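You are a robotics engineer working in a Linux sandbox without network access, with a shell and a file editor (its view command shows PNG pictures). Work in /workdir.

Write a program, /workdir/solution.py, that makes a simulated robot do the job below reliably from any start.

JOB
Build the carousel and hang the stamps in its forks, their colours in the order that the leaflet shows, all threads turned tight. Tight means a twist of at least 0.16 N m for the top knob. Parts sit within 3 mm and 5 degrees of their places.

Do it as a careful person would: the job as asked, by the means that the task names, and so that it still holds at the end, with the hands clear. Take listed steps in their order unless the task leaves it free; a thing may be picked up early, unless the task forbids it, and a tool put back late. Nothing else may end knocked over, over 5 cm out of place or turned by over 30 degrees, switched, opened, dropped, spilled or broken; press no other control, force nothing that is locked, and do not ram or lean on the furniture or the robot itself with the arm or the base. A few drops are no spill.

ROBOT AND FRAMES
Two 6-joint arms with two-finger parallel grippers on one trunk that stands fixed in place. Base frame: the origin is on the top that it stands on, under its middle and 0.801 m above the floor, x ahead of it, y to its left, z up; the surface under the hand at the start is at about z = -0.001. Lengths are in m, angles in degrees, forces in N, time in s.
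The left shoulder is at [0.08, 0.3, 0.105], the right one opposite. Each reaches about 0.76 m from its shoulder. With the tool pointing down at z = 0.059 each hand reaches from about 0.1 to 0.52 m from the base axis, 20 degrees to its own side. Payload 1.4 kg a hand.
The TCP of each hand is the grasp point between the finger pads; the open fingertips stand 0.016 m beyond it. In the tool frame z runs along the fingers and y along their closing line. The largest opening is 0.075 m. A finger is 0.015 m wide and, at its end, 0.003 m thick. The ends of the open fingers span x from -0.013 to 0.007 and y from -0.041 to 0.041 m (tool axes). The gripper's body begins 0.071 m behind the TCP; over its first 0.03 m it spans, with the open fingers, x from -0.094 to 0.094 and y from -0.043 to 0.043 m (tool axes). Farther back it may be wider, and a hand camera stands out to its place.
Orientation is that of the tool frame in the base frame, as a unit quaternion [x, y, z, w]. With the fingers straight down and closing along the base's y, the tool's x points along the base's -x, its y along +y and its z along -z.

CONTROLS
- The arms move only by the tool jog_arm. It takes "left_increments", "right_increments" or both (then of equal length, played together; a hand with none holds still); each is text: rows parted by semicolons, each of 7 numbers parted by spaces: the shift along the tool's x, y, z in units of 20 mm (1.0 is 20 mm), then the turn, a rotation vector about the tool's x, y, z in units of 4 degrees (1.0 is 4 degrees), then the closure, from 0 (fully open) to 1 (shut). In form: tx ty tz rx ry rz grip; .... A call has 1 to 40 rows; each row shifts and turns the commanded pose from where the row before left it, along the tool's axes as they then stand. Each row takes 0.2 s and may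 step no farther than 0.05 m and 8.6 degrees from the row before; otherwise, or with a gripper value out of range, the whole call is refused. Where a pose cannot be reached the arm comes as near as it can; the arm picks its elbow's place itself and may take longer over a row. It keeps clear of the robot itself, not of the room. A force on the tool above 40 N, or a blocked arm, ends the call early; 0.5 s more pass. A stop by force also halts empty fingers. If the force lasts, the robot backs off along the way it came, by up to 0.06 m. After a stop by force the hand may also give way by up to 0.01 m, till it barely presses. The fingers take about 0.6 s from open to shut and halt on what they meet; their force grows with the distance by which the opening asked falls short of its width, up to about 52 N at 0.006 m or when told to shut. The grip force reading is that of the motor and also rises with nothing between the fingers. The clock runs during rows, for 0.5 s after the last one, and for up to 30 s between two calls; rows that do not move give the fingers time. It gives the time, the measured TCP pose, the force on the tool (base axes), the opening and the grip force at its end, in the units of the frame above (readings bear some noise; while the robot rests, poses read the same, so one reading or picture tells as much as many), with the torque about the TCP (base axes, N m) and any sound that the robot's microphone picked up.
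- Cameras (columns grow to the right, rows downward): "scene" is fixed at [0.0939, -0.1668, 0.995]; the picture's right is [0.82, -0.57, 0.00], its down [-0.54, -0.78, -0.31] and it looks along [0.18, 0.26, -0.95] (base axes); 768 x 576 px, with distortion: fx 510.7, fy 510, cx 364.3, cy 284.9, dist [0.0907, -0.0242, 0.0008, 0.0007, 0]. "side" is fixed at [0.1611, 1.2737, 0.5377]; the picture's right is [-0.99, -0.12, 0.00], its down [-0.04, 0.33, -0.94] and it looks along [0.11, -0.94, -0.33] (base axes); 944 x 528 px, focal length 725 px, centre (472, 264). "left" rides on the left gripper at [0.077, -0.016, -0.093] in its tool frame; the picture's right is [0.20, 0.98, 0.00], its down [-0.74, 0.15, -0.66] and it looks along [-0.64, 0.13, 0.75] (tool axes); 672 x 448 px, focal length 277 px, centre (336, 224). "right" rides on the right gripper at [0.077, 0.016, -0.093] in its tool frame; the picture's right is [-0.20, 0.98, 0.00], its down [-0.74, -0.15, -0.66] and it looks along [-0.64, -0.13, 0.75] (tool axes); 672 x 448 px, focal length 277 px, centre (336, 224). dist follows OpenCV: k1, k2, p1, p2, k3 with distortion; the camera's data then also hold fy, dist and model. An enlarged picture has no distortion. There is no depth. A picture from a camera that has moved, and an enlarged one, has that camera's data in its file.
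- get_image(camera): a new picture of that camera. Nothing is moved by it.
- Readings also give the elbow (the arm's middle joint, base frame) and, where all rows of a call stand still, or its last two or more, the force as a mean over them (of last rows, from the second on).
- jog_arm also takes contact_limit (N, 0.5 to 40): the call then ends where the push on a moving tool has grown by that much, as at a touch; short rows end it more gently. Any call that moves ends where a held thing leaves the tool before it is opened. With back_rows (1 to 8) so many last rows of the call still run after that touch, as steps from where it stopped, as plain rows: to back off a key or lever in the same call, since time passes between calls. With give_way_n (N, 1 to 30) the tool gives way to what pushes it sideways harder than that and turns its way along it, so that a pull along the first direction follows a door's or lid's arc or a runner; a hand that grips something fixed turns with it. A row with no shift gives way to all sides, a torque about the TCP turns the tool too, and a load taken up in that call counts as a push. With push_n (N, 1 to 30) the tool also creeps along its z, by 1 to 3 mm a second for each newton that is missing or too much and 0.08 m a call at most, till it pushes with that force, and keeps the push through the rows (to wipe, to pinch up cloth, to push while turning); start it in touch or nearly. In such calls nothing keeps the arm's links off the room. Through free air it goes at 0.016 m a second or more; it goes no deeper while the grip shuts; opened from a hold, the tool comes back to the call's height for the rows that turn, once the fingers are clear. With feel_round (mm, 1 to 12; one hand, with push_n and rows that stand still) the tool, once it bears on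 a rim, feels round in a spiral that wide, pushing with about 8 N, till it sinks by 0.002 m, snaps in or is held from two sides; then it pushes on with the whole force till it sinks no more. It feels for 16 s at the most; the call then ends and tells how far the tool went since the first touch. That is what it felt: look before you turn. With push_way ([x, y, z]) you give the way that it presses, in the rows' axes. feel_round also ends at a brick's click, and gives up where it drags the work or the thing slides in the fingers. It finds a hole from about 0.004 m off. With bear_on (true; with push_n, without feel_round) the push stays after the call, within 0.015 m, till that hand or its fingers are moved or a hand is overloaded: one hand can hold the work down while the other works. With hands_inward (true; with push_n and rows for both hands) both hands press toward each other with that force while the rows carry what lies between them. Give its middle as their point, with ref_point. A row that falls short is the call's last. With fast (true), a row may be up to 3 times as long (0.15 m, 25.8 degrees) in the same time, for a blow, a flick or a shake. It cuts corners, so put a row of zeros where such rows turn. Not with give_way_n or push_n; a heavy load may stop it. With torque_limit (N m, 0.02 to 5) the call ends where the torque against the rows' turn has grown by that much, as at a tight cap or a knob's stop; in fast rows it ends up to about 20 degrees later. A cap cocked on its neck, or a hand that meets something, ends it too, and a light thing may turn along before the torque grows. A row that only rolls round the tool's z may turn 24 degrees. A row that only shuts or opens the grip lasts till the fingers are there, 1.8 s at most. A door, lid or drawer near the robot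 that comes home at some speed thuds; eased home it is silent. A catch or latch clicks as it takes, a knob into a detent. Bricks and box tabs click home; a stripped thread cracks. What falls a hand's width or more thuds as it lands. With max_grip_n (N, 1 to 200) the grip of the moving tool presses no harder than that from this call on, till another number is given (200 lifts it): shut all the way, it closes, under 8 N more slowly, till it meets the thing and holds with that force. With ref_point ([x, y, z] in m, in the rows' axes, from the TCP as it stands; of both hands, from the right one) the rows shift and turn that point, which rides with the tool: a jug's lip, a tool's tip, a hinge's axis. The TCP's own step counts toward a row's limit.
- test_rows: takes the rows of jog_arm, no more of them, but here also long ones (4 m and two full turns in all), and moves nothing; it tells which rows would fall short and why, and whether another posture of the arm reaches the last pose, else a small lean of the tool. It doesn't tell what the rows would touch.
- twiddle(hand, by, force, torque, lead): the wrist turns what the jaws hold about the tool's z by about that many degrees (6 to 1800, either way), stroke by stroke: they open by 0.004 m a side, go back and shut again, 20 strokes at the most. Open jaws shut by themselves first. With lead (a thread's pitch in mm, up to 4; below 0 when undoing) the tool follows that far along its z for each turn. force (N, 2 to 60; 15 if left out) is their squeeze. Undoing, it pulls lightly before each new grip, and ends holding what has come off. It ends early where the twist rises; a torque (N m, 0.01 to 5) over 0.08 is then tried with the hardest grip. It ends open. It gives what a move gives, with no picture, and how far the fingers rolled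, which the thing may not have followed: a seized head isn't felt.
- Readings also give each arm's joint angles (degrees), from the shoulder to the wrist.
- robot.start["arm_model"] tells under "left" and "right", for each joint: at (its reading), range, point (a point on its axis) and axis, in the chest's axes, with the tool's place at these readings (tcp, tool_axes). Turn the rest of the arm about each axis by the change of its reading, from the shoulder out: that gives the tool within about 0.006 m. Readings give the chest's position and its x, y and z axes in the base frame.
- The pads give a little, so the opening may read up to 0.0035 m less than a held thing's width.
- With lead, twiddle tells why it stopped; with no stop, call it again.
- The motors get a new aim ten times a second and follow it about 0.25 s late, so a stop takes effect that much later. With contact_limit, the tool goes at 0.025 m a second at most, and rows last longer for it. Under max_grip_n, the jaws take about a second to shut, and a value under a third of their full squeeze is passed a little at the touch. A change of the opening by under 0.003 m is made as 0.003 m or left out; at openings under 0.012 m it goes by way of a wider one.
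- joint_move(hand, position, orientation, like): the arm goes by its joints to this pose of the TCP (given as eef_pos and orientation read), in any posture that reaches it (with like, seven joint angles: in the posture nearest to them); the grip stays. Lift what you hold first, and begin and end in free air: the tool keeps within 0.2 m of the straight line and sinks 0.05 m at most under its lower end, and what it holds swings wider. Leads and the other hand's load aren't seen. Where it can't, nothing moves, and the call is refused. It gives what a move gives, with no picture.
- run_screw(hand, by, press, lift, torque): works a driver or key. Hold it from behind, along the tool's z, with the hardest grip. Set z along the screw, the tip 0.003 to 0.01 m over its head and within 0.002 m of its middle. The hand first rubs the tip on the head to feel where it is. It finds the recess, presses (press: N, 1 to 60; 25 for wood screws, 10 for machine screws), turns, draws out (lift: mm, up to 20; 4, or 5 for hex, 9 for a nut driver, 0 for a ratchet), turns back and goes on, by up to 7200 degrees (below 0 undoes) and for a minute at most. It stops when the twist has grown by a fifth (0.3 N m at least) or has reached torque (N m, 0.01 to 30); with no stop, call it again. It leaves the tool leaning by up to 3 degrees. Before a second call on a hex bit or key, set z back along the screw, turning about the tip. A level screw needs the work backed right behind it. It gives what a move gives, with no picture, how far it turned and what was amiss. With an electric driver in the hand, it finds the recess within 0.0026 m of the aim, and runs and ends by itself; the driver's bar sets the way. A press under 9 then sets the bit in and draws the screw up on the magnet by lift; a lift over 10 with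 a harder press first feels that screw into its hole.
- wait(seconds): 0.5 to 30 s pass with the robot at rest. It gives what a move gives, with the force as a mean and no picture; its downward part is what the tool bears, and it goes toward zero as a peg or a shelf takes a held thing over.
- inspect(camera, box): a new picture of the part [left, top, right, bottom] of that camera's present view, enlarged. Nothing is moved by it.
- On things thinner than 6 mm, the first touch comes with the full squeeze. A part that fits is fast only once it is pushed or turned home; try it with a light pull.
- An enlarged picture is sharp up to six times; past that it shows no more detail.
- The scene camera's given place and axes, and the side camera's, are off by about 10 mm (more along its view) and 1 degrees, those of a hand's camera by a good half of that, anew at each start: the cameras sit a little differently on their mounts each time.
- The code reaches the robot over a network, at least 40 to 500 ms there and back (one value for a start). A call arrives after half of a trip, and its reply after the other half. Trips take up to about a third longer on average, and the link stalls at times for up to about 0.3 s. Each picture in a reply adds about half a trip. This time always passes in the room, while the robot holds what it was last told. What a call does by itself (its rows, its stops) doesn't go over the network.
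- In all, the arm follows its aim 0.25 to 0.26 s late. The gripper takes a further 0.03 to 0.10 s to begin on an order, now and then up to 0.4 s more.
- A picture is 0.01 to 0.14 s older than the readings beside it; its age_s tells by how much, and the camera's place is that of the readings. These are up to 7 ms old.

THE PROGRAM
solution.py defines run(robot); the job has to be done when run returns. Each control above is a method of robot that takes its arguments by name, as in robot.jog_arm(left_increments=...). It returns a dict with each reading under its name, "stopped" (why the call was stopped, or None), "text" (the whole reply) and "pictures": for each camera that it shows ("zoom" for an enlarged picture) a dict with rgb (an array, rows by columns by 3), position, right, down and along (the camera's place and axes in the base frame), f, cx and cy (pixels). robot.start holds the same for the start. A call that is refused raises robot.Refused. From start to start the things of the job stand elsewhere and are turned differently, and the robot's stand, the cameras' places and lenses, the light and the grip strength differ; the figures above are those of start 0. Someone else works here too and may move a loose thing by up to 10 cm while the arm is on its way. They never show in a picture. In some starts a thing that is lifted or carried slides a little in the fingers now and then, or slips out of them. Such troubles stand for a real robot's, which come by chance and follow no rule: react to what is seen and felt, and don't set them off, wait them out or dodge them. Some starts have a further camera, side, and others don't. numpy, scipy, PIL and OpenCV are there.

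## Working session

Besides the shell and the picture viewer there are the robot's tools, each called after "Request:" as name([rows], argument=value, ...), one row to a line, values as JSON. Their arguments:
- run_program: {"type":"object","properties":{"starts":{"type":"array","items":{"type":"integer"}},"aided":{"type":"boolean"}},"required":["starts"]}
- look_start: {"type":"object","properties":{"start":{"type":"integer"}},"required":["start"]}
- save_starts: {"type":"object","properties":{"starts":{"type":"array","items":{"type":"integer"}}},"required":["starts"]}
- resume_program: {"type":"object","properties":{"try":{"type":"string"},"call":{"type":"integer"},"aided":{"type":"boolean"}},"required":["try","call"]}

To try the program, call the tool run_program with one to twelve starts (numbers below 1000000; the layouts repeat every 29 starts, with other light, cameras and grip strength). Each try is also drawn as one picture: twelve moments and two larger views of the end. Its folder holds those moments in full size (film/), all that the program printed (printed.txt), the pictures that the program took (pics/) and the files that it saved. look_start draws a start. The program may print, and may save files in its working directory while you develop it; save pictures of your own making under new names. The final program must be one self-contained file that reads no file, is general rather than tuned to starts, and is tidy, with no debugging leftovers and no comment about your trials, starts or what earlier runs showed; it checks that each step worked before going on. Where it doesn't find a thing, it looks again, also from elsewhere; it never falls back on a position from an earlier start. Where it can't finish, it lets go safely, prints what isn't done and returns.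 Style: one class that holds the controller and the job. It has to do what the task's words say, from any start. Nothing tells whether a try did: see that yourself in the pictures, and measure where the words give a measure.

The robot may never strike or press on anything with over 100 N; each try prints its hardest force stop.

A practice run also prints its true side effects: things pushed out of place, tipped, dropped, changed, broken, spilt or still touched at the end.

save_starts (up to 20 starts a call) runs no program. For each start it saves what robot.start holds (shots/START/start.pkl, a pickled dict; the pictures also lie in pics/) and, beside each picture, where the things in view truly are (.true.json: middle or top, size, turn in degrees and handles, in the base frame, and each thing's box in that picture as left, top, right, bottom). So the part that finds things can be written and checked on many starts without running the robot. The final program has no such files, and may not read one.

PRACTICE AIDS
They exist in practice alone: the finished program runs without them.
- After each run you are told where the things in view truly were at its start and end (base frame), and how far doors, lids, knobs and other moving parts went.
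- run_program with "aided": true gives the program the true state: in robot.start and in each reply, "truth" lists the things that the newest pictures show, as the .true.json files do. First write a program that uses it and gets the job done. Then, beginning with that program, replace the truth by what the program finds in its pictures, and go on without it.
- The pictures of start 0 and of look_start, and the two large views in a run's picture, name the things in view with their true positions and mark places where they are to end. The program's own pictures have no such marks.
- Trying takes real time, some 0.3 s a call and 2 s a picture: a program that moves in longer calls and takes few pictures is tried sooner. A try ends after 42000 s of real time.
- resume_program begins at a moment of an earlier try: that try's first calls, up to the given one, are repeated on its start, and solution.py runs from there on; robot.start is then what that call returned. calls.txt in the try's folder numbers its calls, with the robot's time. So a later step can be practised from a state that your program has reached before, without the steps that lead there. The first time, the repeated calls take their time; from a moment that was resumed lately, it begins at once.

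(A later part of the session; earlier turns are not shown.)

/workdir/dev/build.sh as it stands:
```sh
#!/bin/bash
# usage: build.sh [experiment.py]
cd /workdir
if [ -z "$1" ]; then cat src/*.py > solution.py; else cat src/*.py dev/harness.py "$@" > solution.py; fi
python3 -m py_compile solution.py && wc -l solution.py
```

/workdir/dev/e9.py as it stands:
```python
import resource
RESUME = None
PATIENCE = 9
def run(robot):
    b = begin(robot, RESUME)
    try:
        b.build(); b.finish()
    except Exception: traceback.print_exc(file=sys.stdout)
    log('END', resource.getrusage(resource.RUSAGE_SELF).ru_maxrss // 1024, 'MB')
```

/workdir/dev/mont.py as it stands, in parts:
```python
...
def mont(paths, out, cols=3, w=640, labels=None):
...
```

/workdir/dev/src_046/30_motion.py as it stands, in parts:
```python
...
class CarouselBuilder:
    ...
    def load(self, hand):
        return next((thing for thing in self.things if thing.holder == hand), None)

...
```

Request:
run_program(starts=[15,16,17,18,19])

```text
start 15: the program ran to its end; ended at 1592 s after 1393 calls; force stops 0; side effects: none; picture: runs/046_start15/film.png
truly, at the start (base frame, m): carousel foot middle [0.249, 0.14, 0.099], turned -176.0 degrees; spacer tube middle [0.168, -0.186, 0.03], turned -27.0 degrees; large wheel middle [0.31, -0.048, 0.013], turned -85.0 degrees; office stamp middle [0.244, 0.361, 0.038], turned -87.0 degrees; office stamp middle [0.308, 0.437, 0.038], turned -87.0 degrees; office stamp middle [0.308, 0.375, 0.038], turned 94.0 degrees; office stamp middle [0.18, 0.489, 0.038], turned -2.0 degrees; office stamp middle [0.176, 0.373, 0.038], turned 42.0 degrees; office stamp middle [0.299, 0.611, 0.013], turned 114.0 degrees; spacer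 tube middle [0.256, -0.225, 0.038], turned -85.0 degrees; small wheel middle [0.353, -0.202, 0.013], turned -85.0 degrees; office stamp middle [0.288, 0.496, 0.038], turned -165.0 degrees; office stamp middle [0.172, 0.429, 0.038], turned -87.0 degrees; office stamp middle [0.181, 0.286, 0.038], turned -87.0 degrees; office stamp middle [0.24, 0.433, 0.038], turned -87.0 degrees; top knob middle [0.134, -0.013, 0.013], turned -31.0 degrees
truly, at the end (base frame, m): carousel foot middle [0.255, 0.146, 0.099], turned 105.0 degrees; spacer tube middle [0.255, 0.146, 0.052], turned -57.0 degrees; large wheel middle [0.255, 0.146, 0.095], turned -33.0 degrees; office stamp middle [0.319, 0.177, 0.075], turned 117.0 degrees; office stamp middle [0.26, 0.217, 0.075], turned 177.0 degrees; office stamp middle [0.196, 0.185, 0.075], turned 56.0 degrees; office stamp middle [0.191, 0.113, 0.075], turned -64.0 degrees; office stamp middle [0.251, 0.075, 0.075], turned -3.0 degrees; office stamp middle [0.315, 0.106, 0.075], turned -124.0 degrees; spacer tube middle [0.255, 0.146, 0.138], turned -134.0 degrees; small wheel middle [0.255, 0.146, 0.181], turned 0.0 degrees; office stamp middle [0.296, 0.147, 0.161], turned -90.0 degrees; office stamp middle [0.255, 0.188, 0.161], turned -179.0 degrees; office stamp middle [0.215, 0.146, 0.161], turned -91.0 degrees; office stamp middle [0.254, 0.106, 0.161], turned 0.0 degrees; top knob middle [0.255, 0.146, 0.207], turned -138.0 degrees
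The carousel is built and filled.

start 16: the program ran to its end; ended at 1429 s after 1219 calls; force stops 0; side effects: none; picture: runs/046_start16/film.png
truly, at the start (base frame, m): carousel foot middle [0.319, 0.234, 0.094], turned -15.0 degrees; spacer tube middle [0.209, -0.105, 0.024], turned 41.0 degrees; large wheel middle [0.346, 0.043, 0.007], turned -79.0 degrees; office stamp middle [0.266, 0.433, 0.032], turned -154.0 degrees; office stamp middle [0.27, 0.516, 0.032], turned -64.0 degrees; office stamp middle [0.21, 0.572, 0.032], turned -79.0 degrees; office stamp middle [0.153, 0.565, 0.032], turned -155.0 degrees; office stamp middle [0.172, 0.418, 0.032], turned -79.0 degrees; office stamp middle [0.252, 0.361, 0.032], turned -79.0 degrees; spacer tube middle [0.313, -0.139, 0.032], turned -79.0 degrees; small wheel middle [0.418, -0.135, 0.007], turned 171.0 degrees; office stamp middle [0.277, 0.586, 0.032], turned -79.0 degrees; office stamp middle [0.158, 0.489, 0.032], turned -79.0 degrees; office stamp middle [0.186, 0.347, 0.032], turned -79.0 degrees; office stamp middle [0.205, 0.47, 0.032], turned -98.0 degrees; top knob middle [0.166, 0.191, 0.007], turned -145.0 degrees
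truly, at the end (base frame, m): carousel foot middle [0.322, 0.242, 0.094], turned -48.0 degrees; spacer tube middle [0.322, 0.242, 0.046], turned 92.0 degrees; large wheel middle [0.322, 0.242, 0.089], turned 12.0 degrees; office stamp middle [0.344, 0.309, 0.069], turned -18.0 degrees; office stamp middle [0.274, 0.295, 0.069], turned -138.0 degrees; office stamp middle [0.252, 0.227, 0.069], turned -79.0 degrees; office stamp middle [0.298, 0.174, 0.069], turned 162.0 degrees; office stamp middle [0.368, 0.188, 0.069], turned 41.0 degrees; office stamp middle [0.391, 0.256, 0.069], turned 104.0 degrees; spacer tube middle [0.322, 0.242, 0.132], turned -58.0 degrees; small wheel middle [0.322, 0.242, 0.175], turned 98.0 degrees; office stamp middle [0.316, 0.281, 0.155], turned -172.0 degrees; office stamp middle [0.282, 0.237, 0.155], turned -81.0 degrees; office stamp middle [0.329, 0.202, 0.155], turned -174.0 degrees; office stamp middle [0.363, 0.248, 0.155], turned 97.0 degrees; top knob middle [0.322, 0.242, 0.201], turned 128.0 degrees
The carousel is built and filled.

start 17: the program ran to its end; ended at 1672 s after 1057 calls; force stops 0; side effects: none; picture: runs/046_start17/film.png
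truly, at the start (base frame, m): carousel foot middle [0.333, -0.061, 0.097], turned 2.0 degrees; spacer tube middle [0.142, -0.228, 0.028], turned -131.0 degrees; large wheel middle [0.306, -0.238, 0.011], turned -98.0 degrees; office stamp middle [0.399, 0.154, 0.036], turned -141.0 degrees; office stamp middle [0.407, 0.248, 0.036], turned -59.0 degrees; office stamp middle [0.327, 0.29, 0.036], turned 80.0 degrees; office stamp middle [0.289, 0.317, 0.036], turned -98.0 degrees; office stamp middle [0.334, 0.187, 0.036], turned -46.0 degrees; office stamp middle [0.417, 0.069, 0.036], turned -39.0 degrees; spacer tube middle [0.214, -0.398, 0.036], turned -98.0 degrees; small wheel middle [0.313, -0.398, 0.011], turned -98.0 degrees; office stamp middle [0.423, 0.297, 0.036], turned -98.0 degrees; office stamp middle [0.278, 0.245, 0.036], turned -98.0 degrees; office stamp middle [0.257, 0.103, 0.036], turned -98.0 degrees; office stamp middle [0.374, 0.308, 0.036], turned -94.0 degrees; top knob middle [0.194, 0.014, 0.01], turned 80.0 degrees
truly, at the end (base frame, m): carousel foot middle [0.331, -0.059, 0.097], turned -6.0 degrees; spacer tube middle [0.331, -0.059, 0.05], turned -58.0 degrees; large wheel middle [0.331, -0.059, 0.093], turned 55.0 degrees; office stamp middle [0.301, 0.005, 0.073], turned -155.0 degrees; office stamp middle [0.259, -0.052, 0.073], turned -96.0 degrees; office stamp middle [0.29, -0.117, 0.073], turned 145.0 degrees; office stamp middle [0.361, -0.123, 0.073], turned 25.0 degrees; office stamp middle [0.402, -0.065, 0.073], turned 86.0 degrees; office stamp middle [0.371, 0.0, 0.073], turned -34.0 degrees; spacer tube middle [0.331, -0.059, 0.136], turned 7.0 degrees; small wheel middle [0.331, -0.059, 0.179], turned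 166.0 degrees; office stamp middle [0.341, -0.019, 0.159], turned 168.0 degrees; office stamp middle [0.292, -0.049, 0.159], turned -104.0 degrees; office stamp middle [0.322, -0.099, 0.159], turned -12.0 degrees; office stamp middle [0.372, -0.069, 0.159], turned 79.0 degrees; top knob middle [0.331, -0.059, 0.205], turned 43.0 degrees
The carousel is built and filled.

start 18: the program ran to its end; ended at 1870 s after 1766 calls; force stops 0; side effects: none; picture: runs/046_start18/film.png
truly, at the start (base frame, m): carousel foot middle [0.284, 0.087, 0.096], turned 124.0 degrees; spacer tube middle [0.166, -0.005, 0.026], turned -125.0 degrees; large wheel middle [0.298, -0.118, 0.009], turned -104.0 degrees; office stamp middle [0.405, 0.279, 0.034], turned -180.0 degrees; office stamp middle [0.457, 0.345, 0.034], turned -139.0 degrees; office stamp middle [0.389, 0.434, 0.034], turned -15.0 degrees; office stamp middle [0.334, 0.436, 0.034], turned -104.0 degrees; office stamp middle [0.358, 0.349, 0.034], turned 97.0 degrees; office stamp middle [0.473, 0.123, 0.004], turned -136.0 degrees; spacer tube middle [0.243, -0.246, 0.034], turned 131.0 degrees; small wheel middle [0.32, -0.312, 0.009], turned -15.0 degrees; office stamp middle [0.466, 0.403, 0.034], turned -104.0 degrees; office stamp middle [0.303, 0.332, 0.034], turned 107.0 degrees; office stamp middle [0.282, 0.226, 0.034], turned -104.0 degrees; office stamp middle [0.344, 0.285, 0.034], turned -129.0 degrees; top knob middle [0.157, -0.222, 0.017], turned 97.0 degrees
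truly, at the end (base frame, m): carousel foot middle [0.289, 0.088, 0.096], turned 74.0 degrees; spacer tube middle [0.289, 0.088, 0.048], turned -160.0 degrees; large wheel middle [0.289, 0.088, 0.091], turned 86.0 degrees; office stamp middle [0.353, 0.119, 0.071], turned -64.0 degrees; office stamp middle [0.294, 0.159, 0.071], turned 176.0 degrees; office stamp middle [0.23, 0.128, 0.071], turned -124.0 degrees; office stamp middle [0.226, 0.056, 0.071], turned -63.0 degrees; office stamp middle [0.285, 0.016, 0.071], turned 177.0 degrees; office stamp middle [0.348, 0.048, 0.071], turned 56.0 degrees; spacer tube middle [0.289, 0.088, 0.134], turned 104.0 degrees; small wheel middle [0.289, 0.088, 0.177], turned -169.0 degrees; office stamp middle [0.297, 0.049, 0.157], turned 9.0 degrees; office stamp middle [0.331, 0.096, 0.157], turned -79.0 degrees; office stamp middle [0.281, 0.128, 0.157], turned -169.0 degrees; office stamp middle [0.249, 0.082, 0.157], turned -78.0 degrees; top knob middle [0.289, 0.088, 0.203], turned 98.0 degrees
Looking again: the large wheel slipped out of the fingers.
Looking again: the large wheel is not where it was.
Looking again: the large wheel is not where it was.
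The carousel is built and filled.

start 19: the program ran to its end; ended at 1452 s after 1218 calls; force stops 0; side effects: none; picture: runs/046_start19/film.png
truly, at the start (base frame, m): carousel foot middle [0.318, 0.102, 0.098], turned -90.0 degrees; spacer tube middle [0.164, -0.002, 0.029], turned -87.0 degrees; large wheel middle [0.308, -0.097, 0.012], turned -100.0 degrees; office stamp middle [0.346, 0.305, 0.037], turned -100.0 degrees; office stamp middle [0.426, 0.364, 0.037], turned -100.0 degrees; office stamp middle [0.436, 0.415, 0.037], turned 153.0 degrees; office stamp middle [0.304, 0.458, 0.037], turned -100.0 degrees; office stamp middle [0.279, 0.316, 0.037], turned -100.0 degrees; office stamp middle [0.388, 0.219, 0.037], turned -104.0 degrees; spacer tube middle [0.241, -0.275, 0.037], turned -7.0 degrees; small wheel middle [0.329, -0.286, 0.012], turned 162.0 degrees; office stamp middle [0.394, 0.3, 0.037], turned 47.0 degrees; office stamp middle [0.383, 0.458, 0.037], turned -57.0 degrees; office stamp middle [0.267, 0.245, 0.037], turned -100.0 degrees; office stamp middle [0.377, 0.356, 0.037], turned 102.0 degrees; top knob middle [0.21, 0.104, 0.012], turned -146.0 degrees
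truly, at the end (base frame, m): carousel foot middle [0.319, 0.106, 0.098], turned -107.0 degrees; spacer tube middle [0.319, 0.105, 0.051], turned -120.0 degrees; large wheel middle [0.319, 0.106, 0.094], turned 132.0 degrees; office stamp middle [0.389, 0.12, 0.074], turned 102.0 degrees; office stamp middle [0.342, 0.173, 0.074], turned 162.0 degrees; office stamp middle [0.272, 0.159, 0.074], turned 42.0 degrees; office stamp middle [0.25, 0.092, 0.074], turned -78.0 degrees; office stamp middle [0.298, 0.038, 0.074], turned -17.0 degrees; office stamp middle [0.366, 0.053, 0.074], turned 42.0 degrees; spacer tube middle [0.319, 0.106, 0.137], turned 38.0 degrees; small wheel middle [0.318, 0.105, 0.18], turned -9.0 degrees; office stamp middle [0.311, 0.065, 0.16], turned 169.0 degrees; office stamp middle [0.36, 0.098, 0.16], turned 83.0 degrees; office stamp middle [0.324, 0.145, 0.16], turned 171.0 degrees; office stamp middle [0.279, 0.112, 0.16], turned 78.0 degrees; top knob middle [0.319, 0.106, 0.206], turned -124.0 degrees
Looking again: the hand met something on its way to the tube.
The carousel is built and filled.
```

```bash
cd /workdir && for d in runs/$(ls runs | tail -1 | cut -c1-3)*; do echo "== $d"; cat $d/printed.txt; done
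```

```text
== runs/046_start15
The carousel is built and filled.
== runs/046_start16
The carousel is built and filled.
== runs/046_start17
The carousel is built and filled.
== runs/046_start18
Looking again: the large wheel slipped out of the fingers.
Looking again: the large wheel is not where it was.
Looking again: the large wheel is not where it was.
The carousel is built and filled.
== runs/046_start19
Looking again: the hand met something on its way to the tube.
The carousel is built and filled.
```

View /workdir/runs/046_start18/film.png

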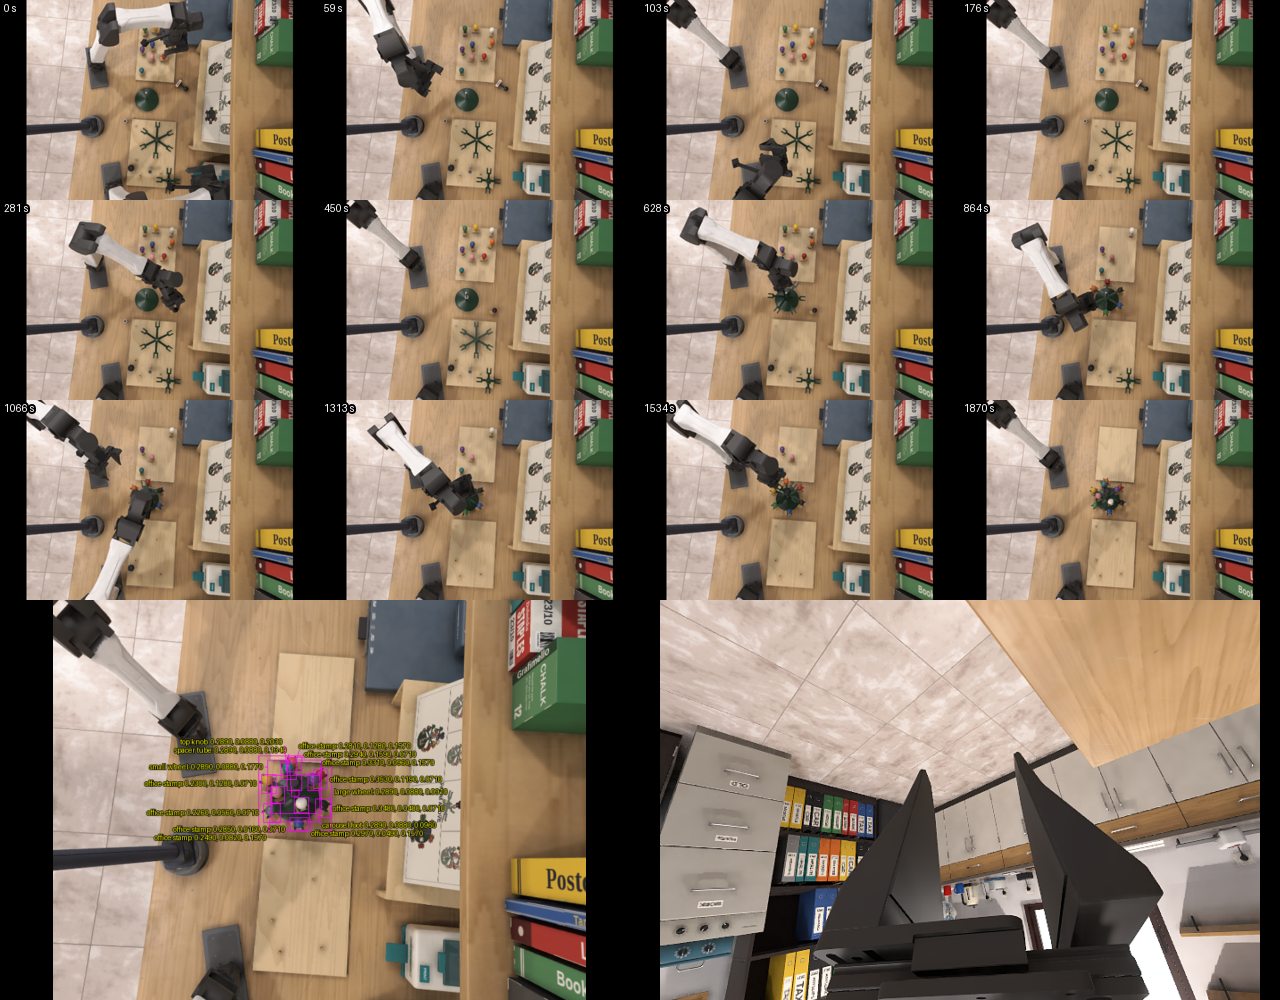

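Request:
run_program(starts=[20,21,22,23,24])

```text
start 20: the program ran to its end; ended at 2007 s after 1312 calls; force stops 0; side effects: none; picture: runs/047_start20/film.png
truly, at the start (base frame, m): carousel foot middle [0.267, 0.105, 0.103], turned -88.0 degrees; spacer tube middle [0.184, -0.118, 0.041], turned 136.0 degrees; large wheel middle [0.309, -0.088, 0.016], turned -101.0 degrees; office stamp middle [0.339, 0.295, 0.041], turned -101.0 degrees; office stamp middle [0.399, 0.337, 0.041], turned 172.0 degrees; office stamp middle [0.368, 0.436, 0.041], turned -101.0 degrees; office stamp middle [0.301, 0.45, 0.041], turned -101.0 degrees; office stamp middle [0.382, 0.293, 0.041], turned 73.0 degrees; office stamp middle [0.402, 0.118, 0.011], turned -14.0 degrees; spacer tube middle [0.209, -0.244, 0.041], turned -101.0 degrees; small wheel middle [0.338, -0.283, 0.016], turned 89.0 degrees; office stamp middle [0.434, 0.423, 0.041], turned -101.0 degrees; office stamp middle [0.305, 0.352, 0.041], turned 44.0 degrees; office stamp middle [0.258, 0.238, 0.041], turned -101.0 degrees; office stamp middle [0.291, 0.295, 0.041], turned 174.0 degrees; top knob middle [0.14, -0.064, 0.016], turned 21.0 degrees
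truly, at the end (base frame, m): carousel foot middle [0.274, 0.106, 0.103], turned -169.0 degrees; spacer tube middle [0.273, 0.106, 0.055], turned 64.0 degrees; large wheel middle [0.274, 0.106, 0.098], turned 39.0 degrees; office stamp middle [0.34, 0.08, 0.078], turned 69.0 degrees; office stamp middle [0.329, 0.15, 0.078], turned -52.0 degrees; office stamp middle [0.264, 0.176, 0.078], turned -171.0 degrees; office stamp middle [0.208, 0.131, 0.078], turned -111.0 degrees; office stamp middle [0.219, 0.06, 0.078], turned 128.0 degrees; office stamp middle [0.285, 0.035, 0.078], turned 9.0 degrees; spacer tube middle [0.273, 0.106, 0.141], turned -111.0 degrees; small wheel middle [0.274, 0.106, 0.184], turned -81.0 degrees; office stamp middle [0.267, 0.145, 0.164], turned -170.0 degrees; office stamp middle [0.232, 0.099, 0.164], turned 98.0 degrees; office stamp middle [0.282, 0.066, 0.164], turned 11.0 degrees; office stamp middle [0.316, 0.113, 0.164], turned -80.0 degrees; top knob middle [0.274, 0.106, 0.21], turned -97.0 degrees
The carousel is built and filled.

start 21: the program ran to its end; ended at 1593 s after 1366 calls; force stops 0; side effects: none; picture: runs/047_start21/film.png
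truly, at the start (base frame, m): carousel foot middle [0.264, 0.206, 0.103], turned -96.0 degrees; spacer tube middle [0.234, -0.144, 0.041], turned 144.0 degrees; large wheel middle [0.352, -0.006, 0.016], turned -91.0 degrees; office stamp middle [0.288, 0.39, 0.041], turned 10.0 degrees; office stamp middle [0.31, 0.502, 0.041], turned -98.0 degrees; office stamp middle [0.359, 0.414, 0.041], turned -138.0 degrees; office stamp middle [0.236, 0.541, 0.041], turned -89.0 degrees; office stamp middle [0.238, 0.397, 0.041], turned -89.0 degrees; office stamp middle [0.398, 0.298, 0.041], turned -98.0 degrees; spacer tube middle [0.283, -0.147, 0.041], turned -176.0 degrees; small wheel middle [0.38, -0.163, 0.016], turned -91.0 degrees; office stamp middle [0.346, 0.56, 0.041], turned -69.0 degrees; office stamp middle [0.237, 0.469, 0.041], turned -89.0 degrees; office stamp middle [0.239, 0.325, 0.041], turned -89.0 degrees; office stamp middle [0.289, 0.455, 0.041], turned 4.0 degrees; top knob middle [0.206, -0.059, 0.016], turned -91.0 degrees
truly, at the end (base frame, m): carousel foot middle [0.311, 0.179, 0.103], turned -142.0 degrees; spacer tube middle [0.311, 0.179, 0.055], turned 146.0 degrees; large wheel middle [0.311, 0.179, 0.098], turned 77.0 degrees; office stamp middle [0.378, 0.2, 0.078], turned -73.0 degrees; office stamp middle [0.327, 0.248, 0.078], turned 167.0 degrees; office stamp middle [0.259, 0.228, 0.078], turned -134.0 degrees; office stamp middle [0.242, 0.159, 0.078], turned -73.0 degrees; office stamp middle [0.294, 0.109, 0.078], turned -13.0 degrees; office stamp middle [0.362, 0.131, 0.078], turned 47.0 degrees; spacer tube middle [0.311, 0.179, 0.141], turned 171.0 degrees; small wheel middle [0.311, 0.179, 0.184], turned 93.0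 degrees; office stamp middle [0.314, 0.139, 0.164], turned 3.0 degrees; office stamp middle [0.352, 0.18, 0.164], turned 93.0 degrees; office stamp middle [0.308, 0.219, 0.164], turned -178.0 degrees; office stamp middle [0.271, 0.178, 0.164], turned -88.0 degrees; top knob middle [0.311, 0.179, 0.21], turned -147.0 degrees
Looking again: the large wheel slipped out of the fingers.
The carousel is built and filled.

start 22: the program ran to its end; ended at 1761 s after 1436 calls; force stops 0; side effects: none; picture: runs/047_start22/film.png
truly, at the start (base frame, m): carousel foot middle [0.282, 0.146, 0.098], turned -95.0 degrees; spacer tube middle [0.169, 0.105, 0.029], turned -40.0 degrees; large wheel middle [0.315, -0.039, 0.012], turned -90.0 degrees; office stamp middle [0.312, 0.384, 0.037], turned -91.0 degrees; office stamp middle [0.351, 0.436, 0.037], turned -90.0 degrees; office stamp middle [0.264, 0.477, 0.037], turned -169.0 degrees; office stamp middle [0.215, 0.507, 0.037], turned -90.0 degrees; office stamp middle [0.216, 0.363, 0.037], turned -90.0 degrees; office stamp middle [0.391, 0.246, 0.029], turned -128.0 degrees; spacer tube middle [0.227, -0.203, 0.037], turned 70.0 degrees; small wheel middle [0.317, -0.222, 0.012], turned -176.0 degrees; office stamp middle [0.328, 0.499, 0.037], turned 18.0 degrees; office stamp middle [0.215, 0.435, 0.037], turned -90.0 degrees; office stamp middle [0.216, 0.291, 0.037], turned -90.0 degrees; office stamp middle [0.259, 0.382, 0.037], turned -159.0 degrees; top knob middle [0.194, -0.037, 0.019], turned -165.0 degrees
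truly, at the end (base frame, m): carousel foot middle [0.286, 0.15, 0.098], turned -144.0 degrees; spacer tube middle [0.285, 0.15, 0.051], turned -106.0 degrees; large wheel middle [0.286, 0.15, 0.094], turned 63.0 degrees; office stamp middle [0.252, 0.085, 0.074], turned -29.0 degrees; office stamp middle [0.325, 0.09, 0.074], turned 32.0 degrees; office stamp middle [0.357, 0.153, 0.074], turned -88.0 degrees; office stamp middle [0.318, 0.213, 0.074], turned 153.0 degrees; office stamp middle [0.248, 0.21, 0.074], turned -147.0 degrees; office stamp middle [0.215, 0.145, 0.074], turned -86.0 degrees; spacer tube middle [0.286, 0.15, 0.137], turned 179.0 degrees; small wheel middle [0.286, 0.15, 0.18], turned 16.0 degrees; office stamp middle [0.297, 0.112, 0.16], turned 14.0 degrees; office stamp middle [0.328, 0.162, 0.16], turned 107.0 degrees; office stamp middle [0.273, 0.19, 0.16], turned -162.0 degrees; office stamp middle [0.247, 0.14, 0.16], turned -74.0 degrees; top knob middle [0.286, 0.15, 0.206], turned 167.0 degrees
Looking again: the tube slipped out of the fingers.
The carousel is built and filled.

start 23: the program ran to its end; ended at 1723 s after 2040 calls; force stops 0; side effects: none; picture: runs/047_start23/film.png
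truly, at the start (base frame, m): carousel foot middle [0.308, 0.085, 0.098], turned -161.0 degrees; spacer tube middle [0.137, -0.163, 0.029], turned 157.0 degrees; large wheel middle [0.333, -0.104, 0.012], turned -11.0 degrees; office stamp middle [0.34, 0.293, 0.037], turned -100.0 degrees; office stamp middle [0.406, 0.294, 0.037], turned 91.0 degrees; office stamp middle [0.364, 0.435, 0.037], turned -100.0 degrees; office stamp middle [0.297, 0.446, 0.037], turned -100.0 degrees; office stamp middle [0.294, 0.317, 0.037], turned 104.0 degrees; office stamp middle [0.387, 0.21, 0.037], turned 10.0 degrees; spacer tube middle [0.218, -0.239, 0.037], turned 77.0 degrees; small wheel middle [0.304, -0.268, 0.012], turned -100.0 degrees; office stamp middle [0.431, 0.423, 0.037], turned -100.0 degrees; office stamp middle [0.285, 0.375, 0.037], turned -100.0 degrees; office stamp middle [0.179, 0.236, 0.006], turned -109.0 degrees; office stamp middle [0.382, 0.353, 0.037], turned -88.0 degrees; top knob middle [0.168, -0.05, 0.011], turned 103.0 degrees
truly, at the end (base frame, m): carousel foot middle [0.313, 0.088, 0.098], turned 125.0 degrees; spacer tube middle [0.313, 0.087, 0.051], turned 124.0 degrees; large wheel middle [0.313, 0.087, 0.094], turned 125.0 degrees; office stamp middle [0.243, 0.08, 0.074], turned -86.0 degrees; office stamp middle [0.281, 0.021, 0.074], turned 155.0 degrees; office stamp middle [0.353, 0.028, 0.074], turned 34.0 degrees; office stamp middle [0.384, 0.094, 0.074], turned 95.0 degrees; office stamp middle [0.344, 0.151, 0.074], turned -26.0 degrees; office stamp middle [0.272, 0.146, 0.074], turned 35.0 degrees; spacer tube middle [0.313, 0.088, 0.137], turned 76.0 degrees; small wheel middle [0.313, 0.088, 0.18], turned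 28.0 degrees; office stamp middle [0.349, 0.107, 0.16], turned 119.0 degrees; office stamp middle [0.294, 0.125, 0.16], turned -151.0 degrees; office stamp middle [0.278, 0.07, 0.16], turned -63.0 degrees; office stamp middle [0.334, 0.051, 0.16], turned 29.0 degrees; top knob middle [0.313, 0.088, 0.206], turned 17.0 degrees
Looking again: the teal stamp slipped out of the fingers.
The carousel is built and filled.

start 24: the program ran to its end; ended at 2185 s after 1883 calls; force stops 0; side effects: none; picture: runs/047_start24/film.png
truly, at the start (base frame, m): carousel foot middle [0.365, 0.205, 0.093], turned -88.0 degrees; spacer tube middle [0.203, -0.047, 0.032], turned -123.0 degrees; large wheel middle [0.346, 0.007, 0.007], turned -104.0 degrees; office stamp middle [0.368, 0.415, 0.032], turned -99.0 degrees; office stamp middle [0.446, 0.476, 0.032], turned -99.0 degrees; office stamp middle [0.39, 0.557, 0.032], turned -99.0 degrees; office stamp middle [0.323, 0.568, 0.032], turned -99.0 degrees; office stamp middle [0.431, 0.407, 0.032], turned 2.0 degrees; office stamp middle [0.357, 0.344, 0.032], turned -99.0 degrees; spacer tube middle [0.238, -0.108, 0.032], turned 161.0 degrees; small wheel middle [0.338, -0.152, 0.007], turned -104.0 degrees; office stamp middle [0.457, 0.547, 0.032], turned -99.0 degrees; office stamp middle [0.311, 0.496, 0.032], turned -99.0 degrees; office stamp middle [0.207, 0.343, 0.001], turned -108.0 degrees; office stamp middle [0.387, 0.468, 0.032], turned -162.0 degrees; top knob middle [0.213, 0.198, 0.007], turned 47.0 degrees
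truly, at the end (base frame, m): carousel foot middle [0.369, 0.212, 0.093], turned -138.0 degrees; spacer tube middle [0.369, 0.212, 0.132], turned -124.0 degrees; large wheel middle [0.369, 0.211, 0.089], turned 85.0 degrees; office stamp middle [0.305, 0.181, 0.069], turned -64.0 degrees; office stamp middle [0.363, 0.14, 0.069], turned -4.0 degrees; office stamp middle [0.427, 0.17, 0.069], turned 56.0 degrees; office stamp middle [0.433, 0.241, 0.069], turned 114.0 degrees; office stamp middle [0.374, 0.282, 0.069], turned 176.0 degrees; office stamp middle [0.31, 0.252, 0.069], turned -124.0 degrees; spacer tube middle [0.37, 0.211, 0.046], turned 178.0 degrees; small wheel middle [0.369, 0.212, 0.175], turned 159.0 degrees; office stamp middle [0.384, 0.25, 0.155], turned 161.0 degrees; office stamp middle [0.331, 0.226, 0.155], turned -110.0 degrees; office stamp middle [0.355, 0.174, 0.155], turned 160.0 degrees; office stamp middle [0.408, 0.198, 0.155], turned 71.0 degrees; top knob middle [0.369, 0.212, 0.201], turned -25.0 degrees
Looking again: the teal stamp slipped out of the fingers.
Looking again: the teal stamp did not stay where it was put.
Looking again: the hand met something on its way to the teal stamp.
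Looking again: the hand met something on its way to the teal stamp.
The carousel is built and filled.
```

```bash
cd /workdir; cat dev/pl.py dev/pm.py
```

```text
# list pictures: pl.py run from to
import json,glob,os,sys
d=glob.glob('/workdir/runs/'+sys.argv[1]+'*')[0]
L=sorted((int(os.path.basename(f).split('_')[0]),f) for f in glob.glob(d+'/pics/*_zoom.json'))
out=[];last=None
for n,f in L:
    if int(sys.argv[2])<=n<=int(sys.argv[3]):
        p=json.load(open(f))['position']; k='S' if p[2]>0.7 else 'h'
        if k=='S' and last=='S': out[-1]=out[-1].split('-')[0]+f'-{n}'
        else: out.append(f'S{n}' if k=='S' else f'{n}({p[0]*100:.0f},{p[1]*100:.0f},{p[2]*100:.0f})')
        last=k
print(' '.join(out))
# montage of a run's pictures: pm.py run cols width n1 n2 ...
import sys,json,glob,cv2,numpy as np
sys.path.insert(0,'/workdir/dev'); from mont import mont
d=glob.glob('/workdir/runs/'+sys.argv[1]+'*')[0]; ims=[]
for n in sys.argv[4:]:
    f=d+'/pics/%03d_zoom'%int(n); im=cv2.imread(f+'.png')
    im=(255*(im/255.)**0.8).astype('u1')
    ims.append(im if json.load(open(f+'.json'))['position'][2]>0.7 else im[::-1,::-1].copy())
mont(ims,'/workdir/dev/m1.png',int(sys.argv[2]),int(sys.argv[3]),sys.argv[4:])
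```

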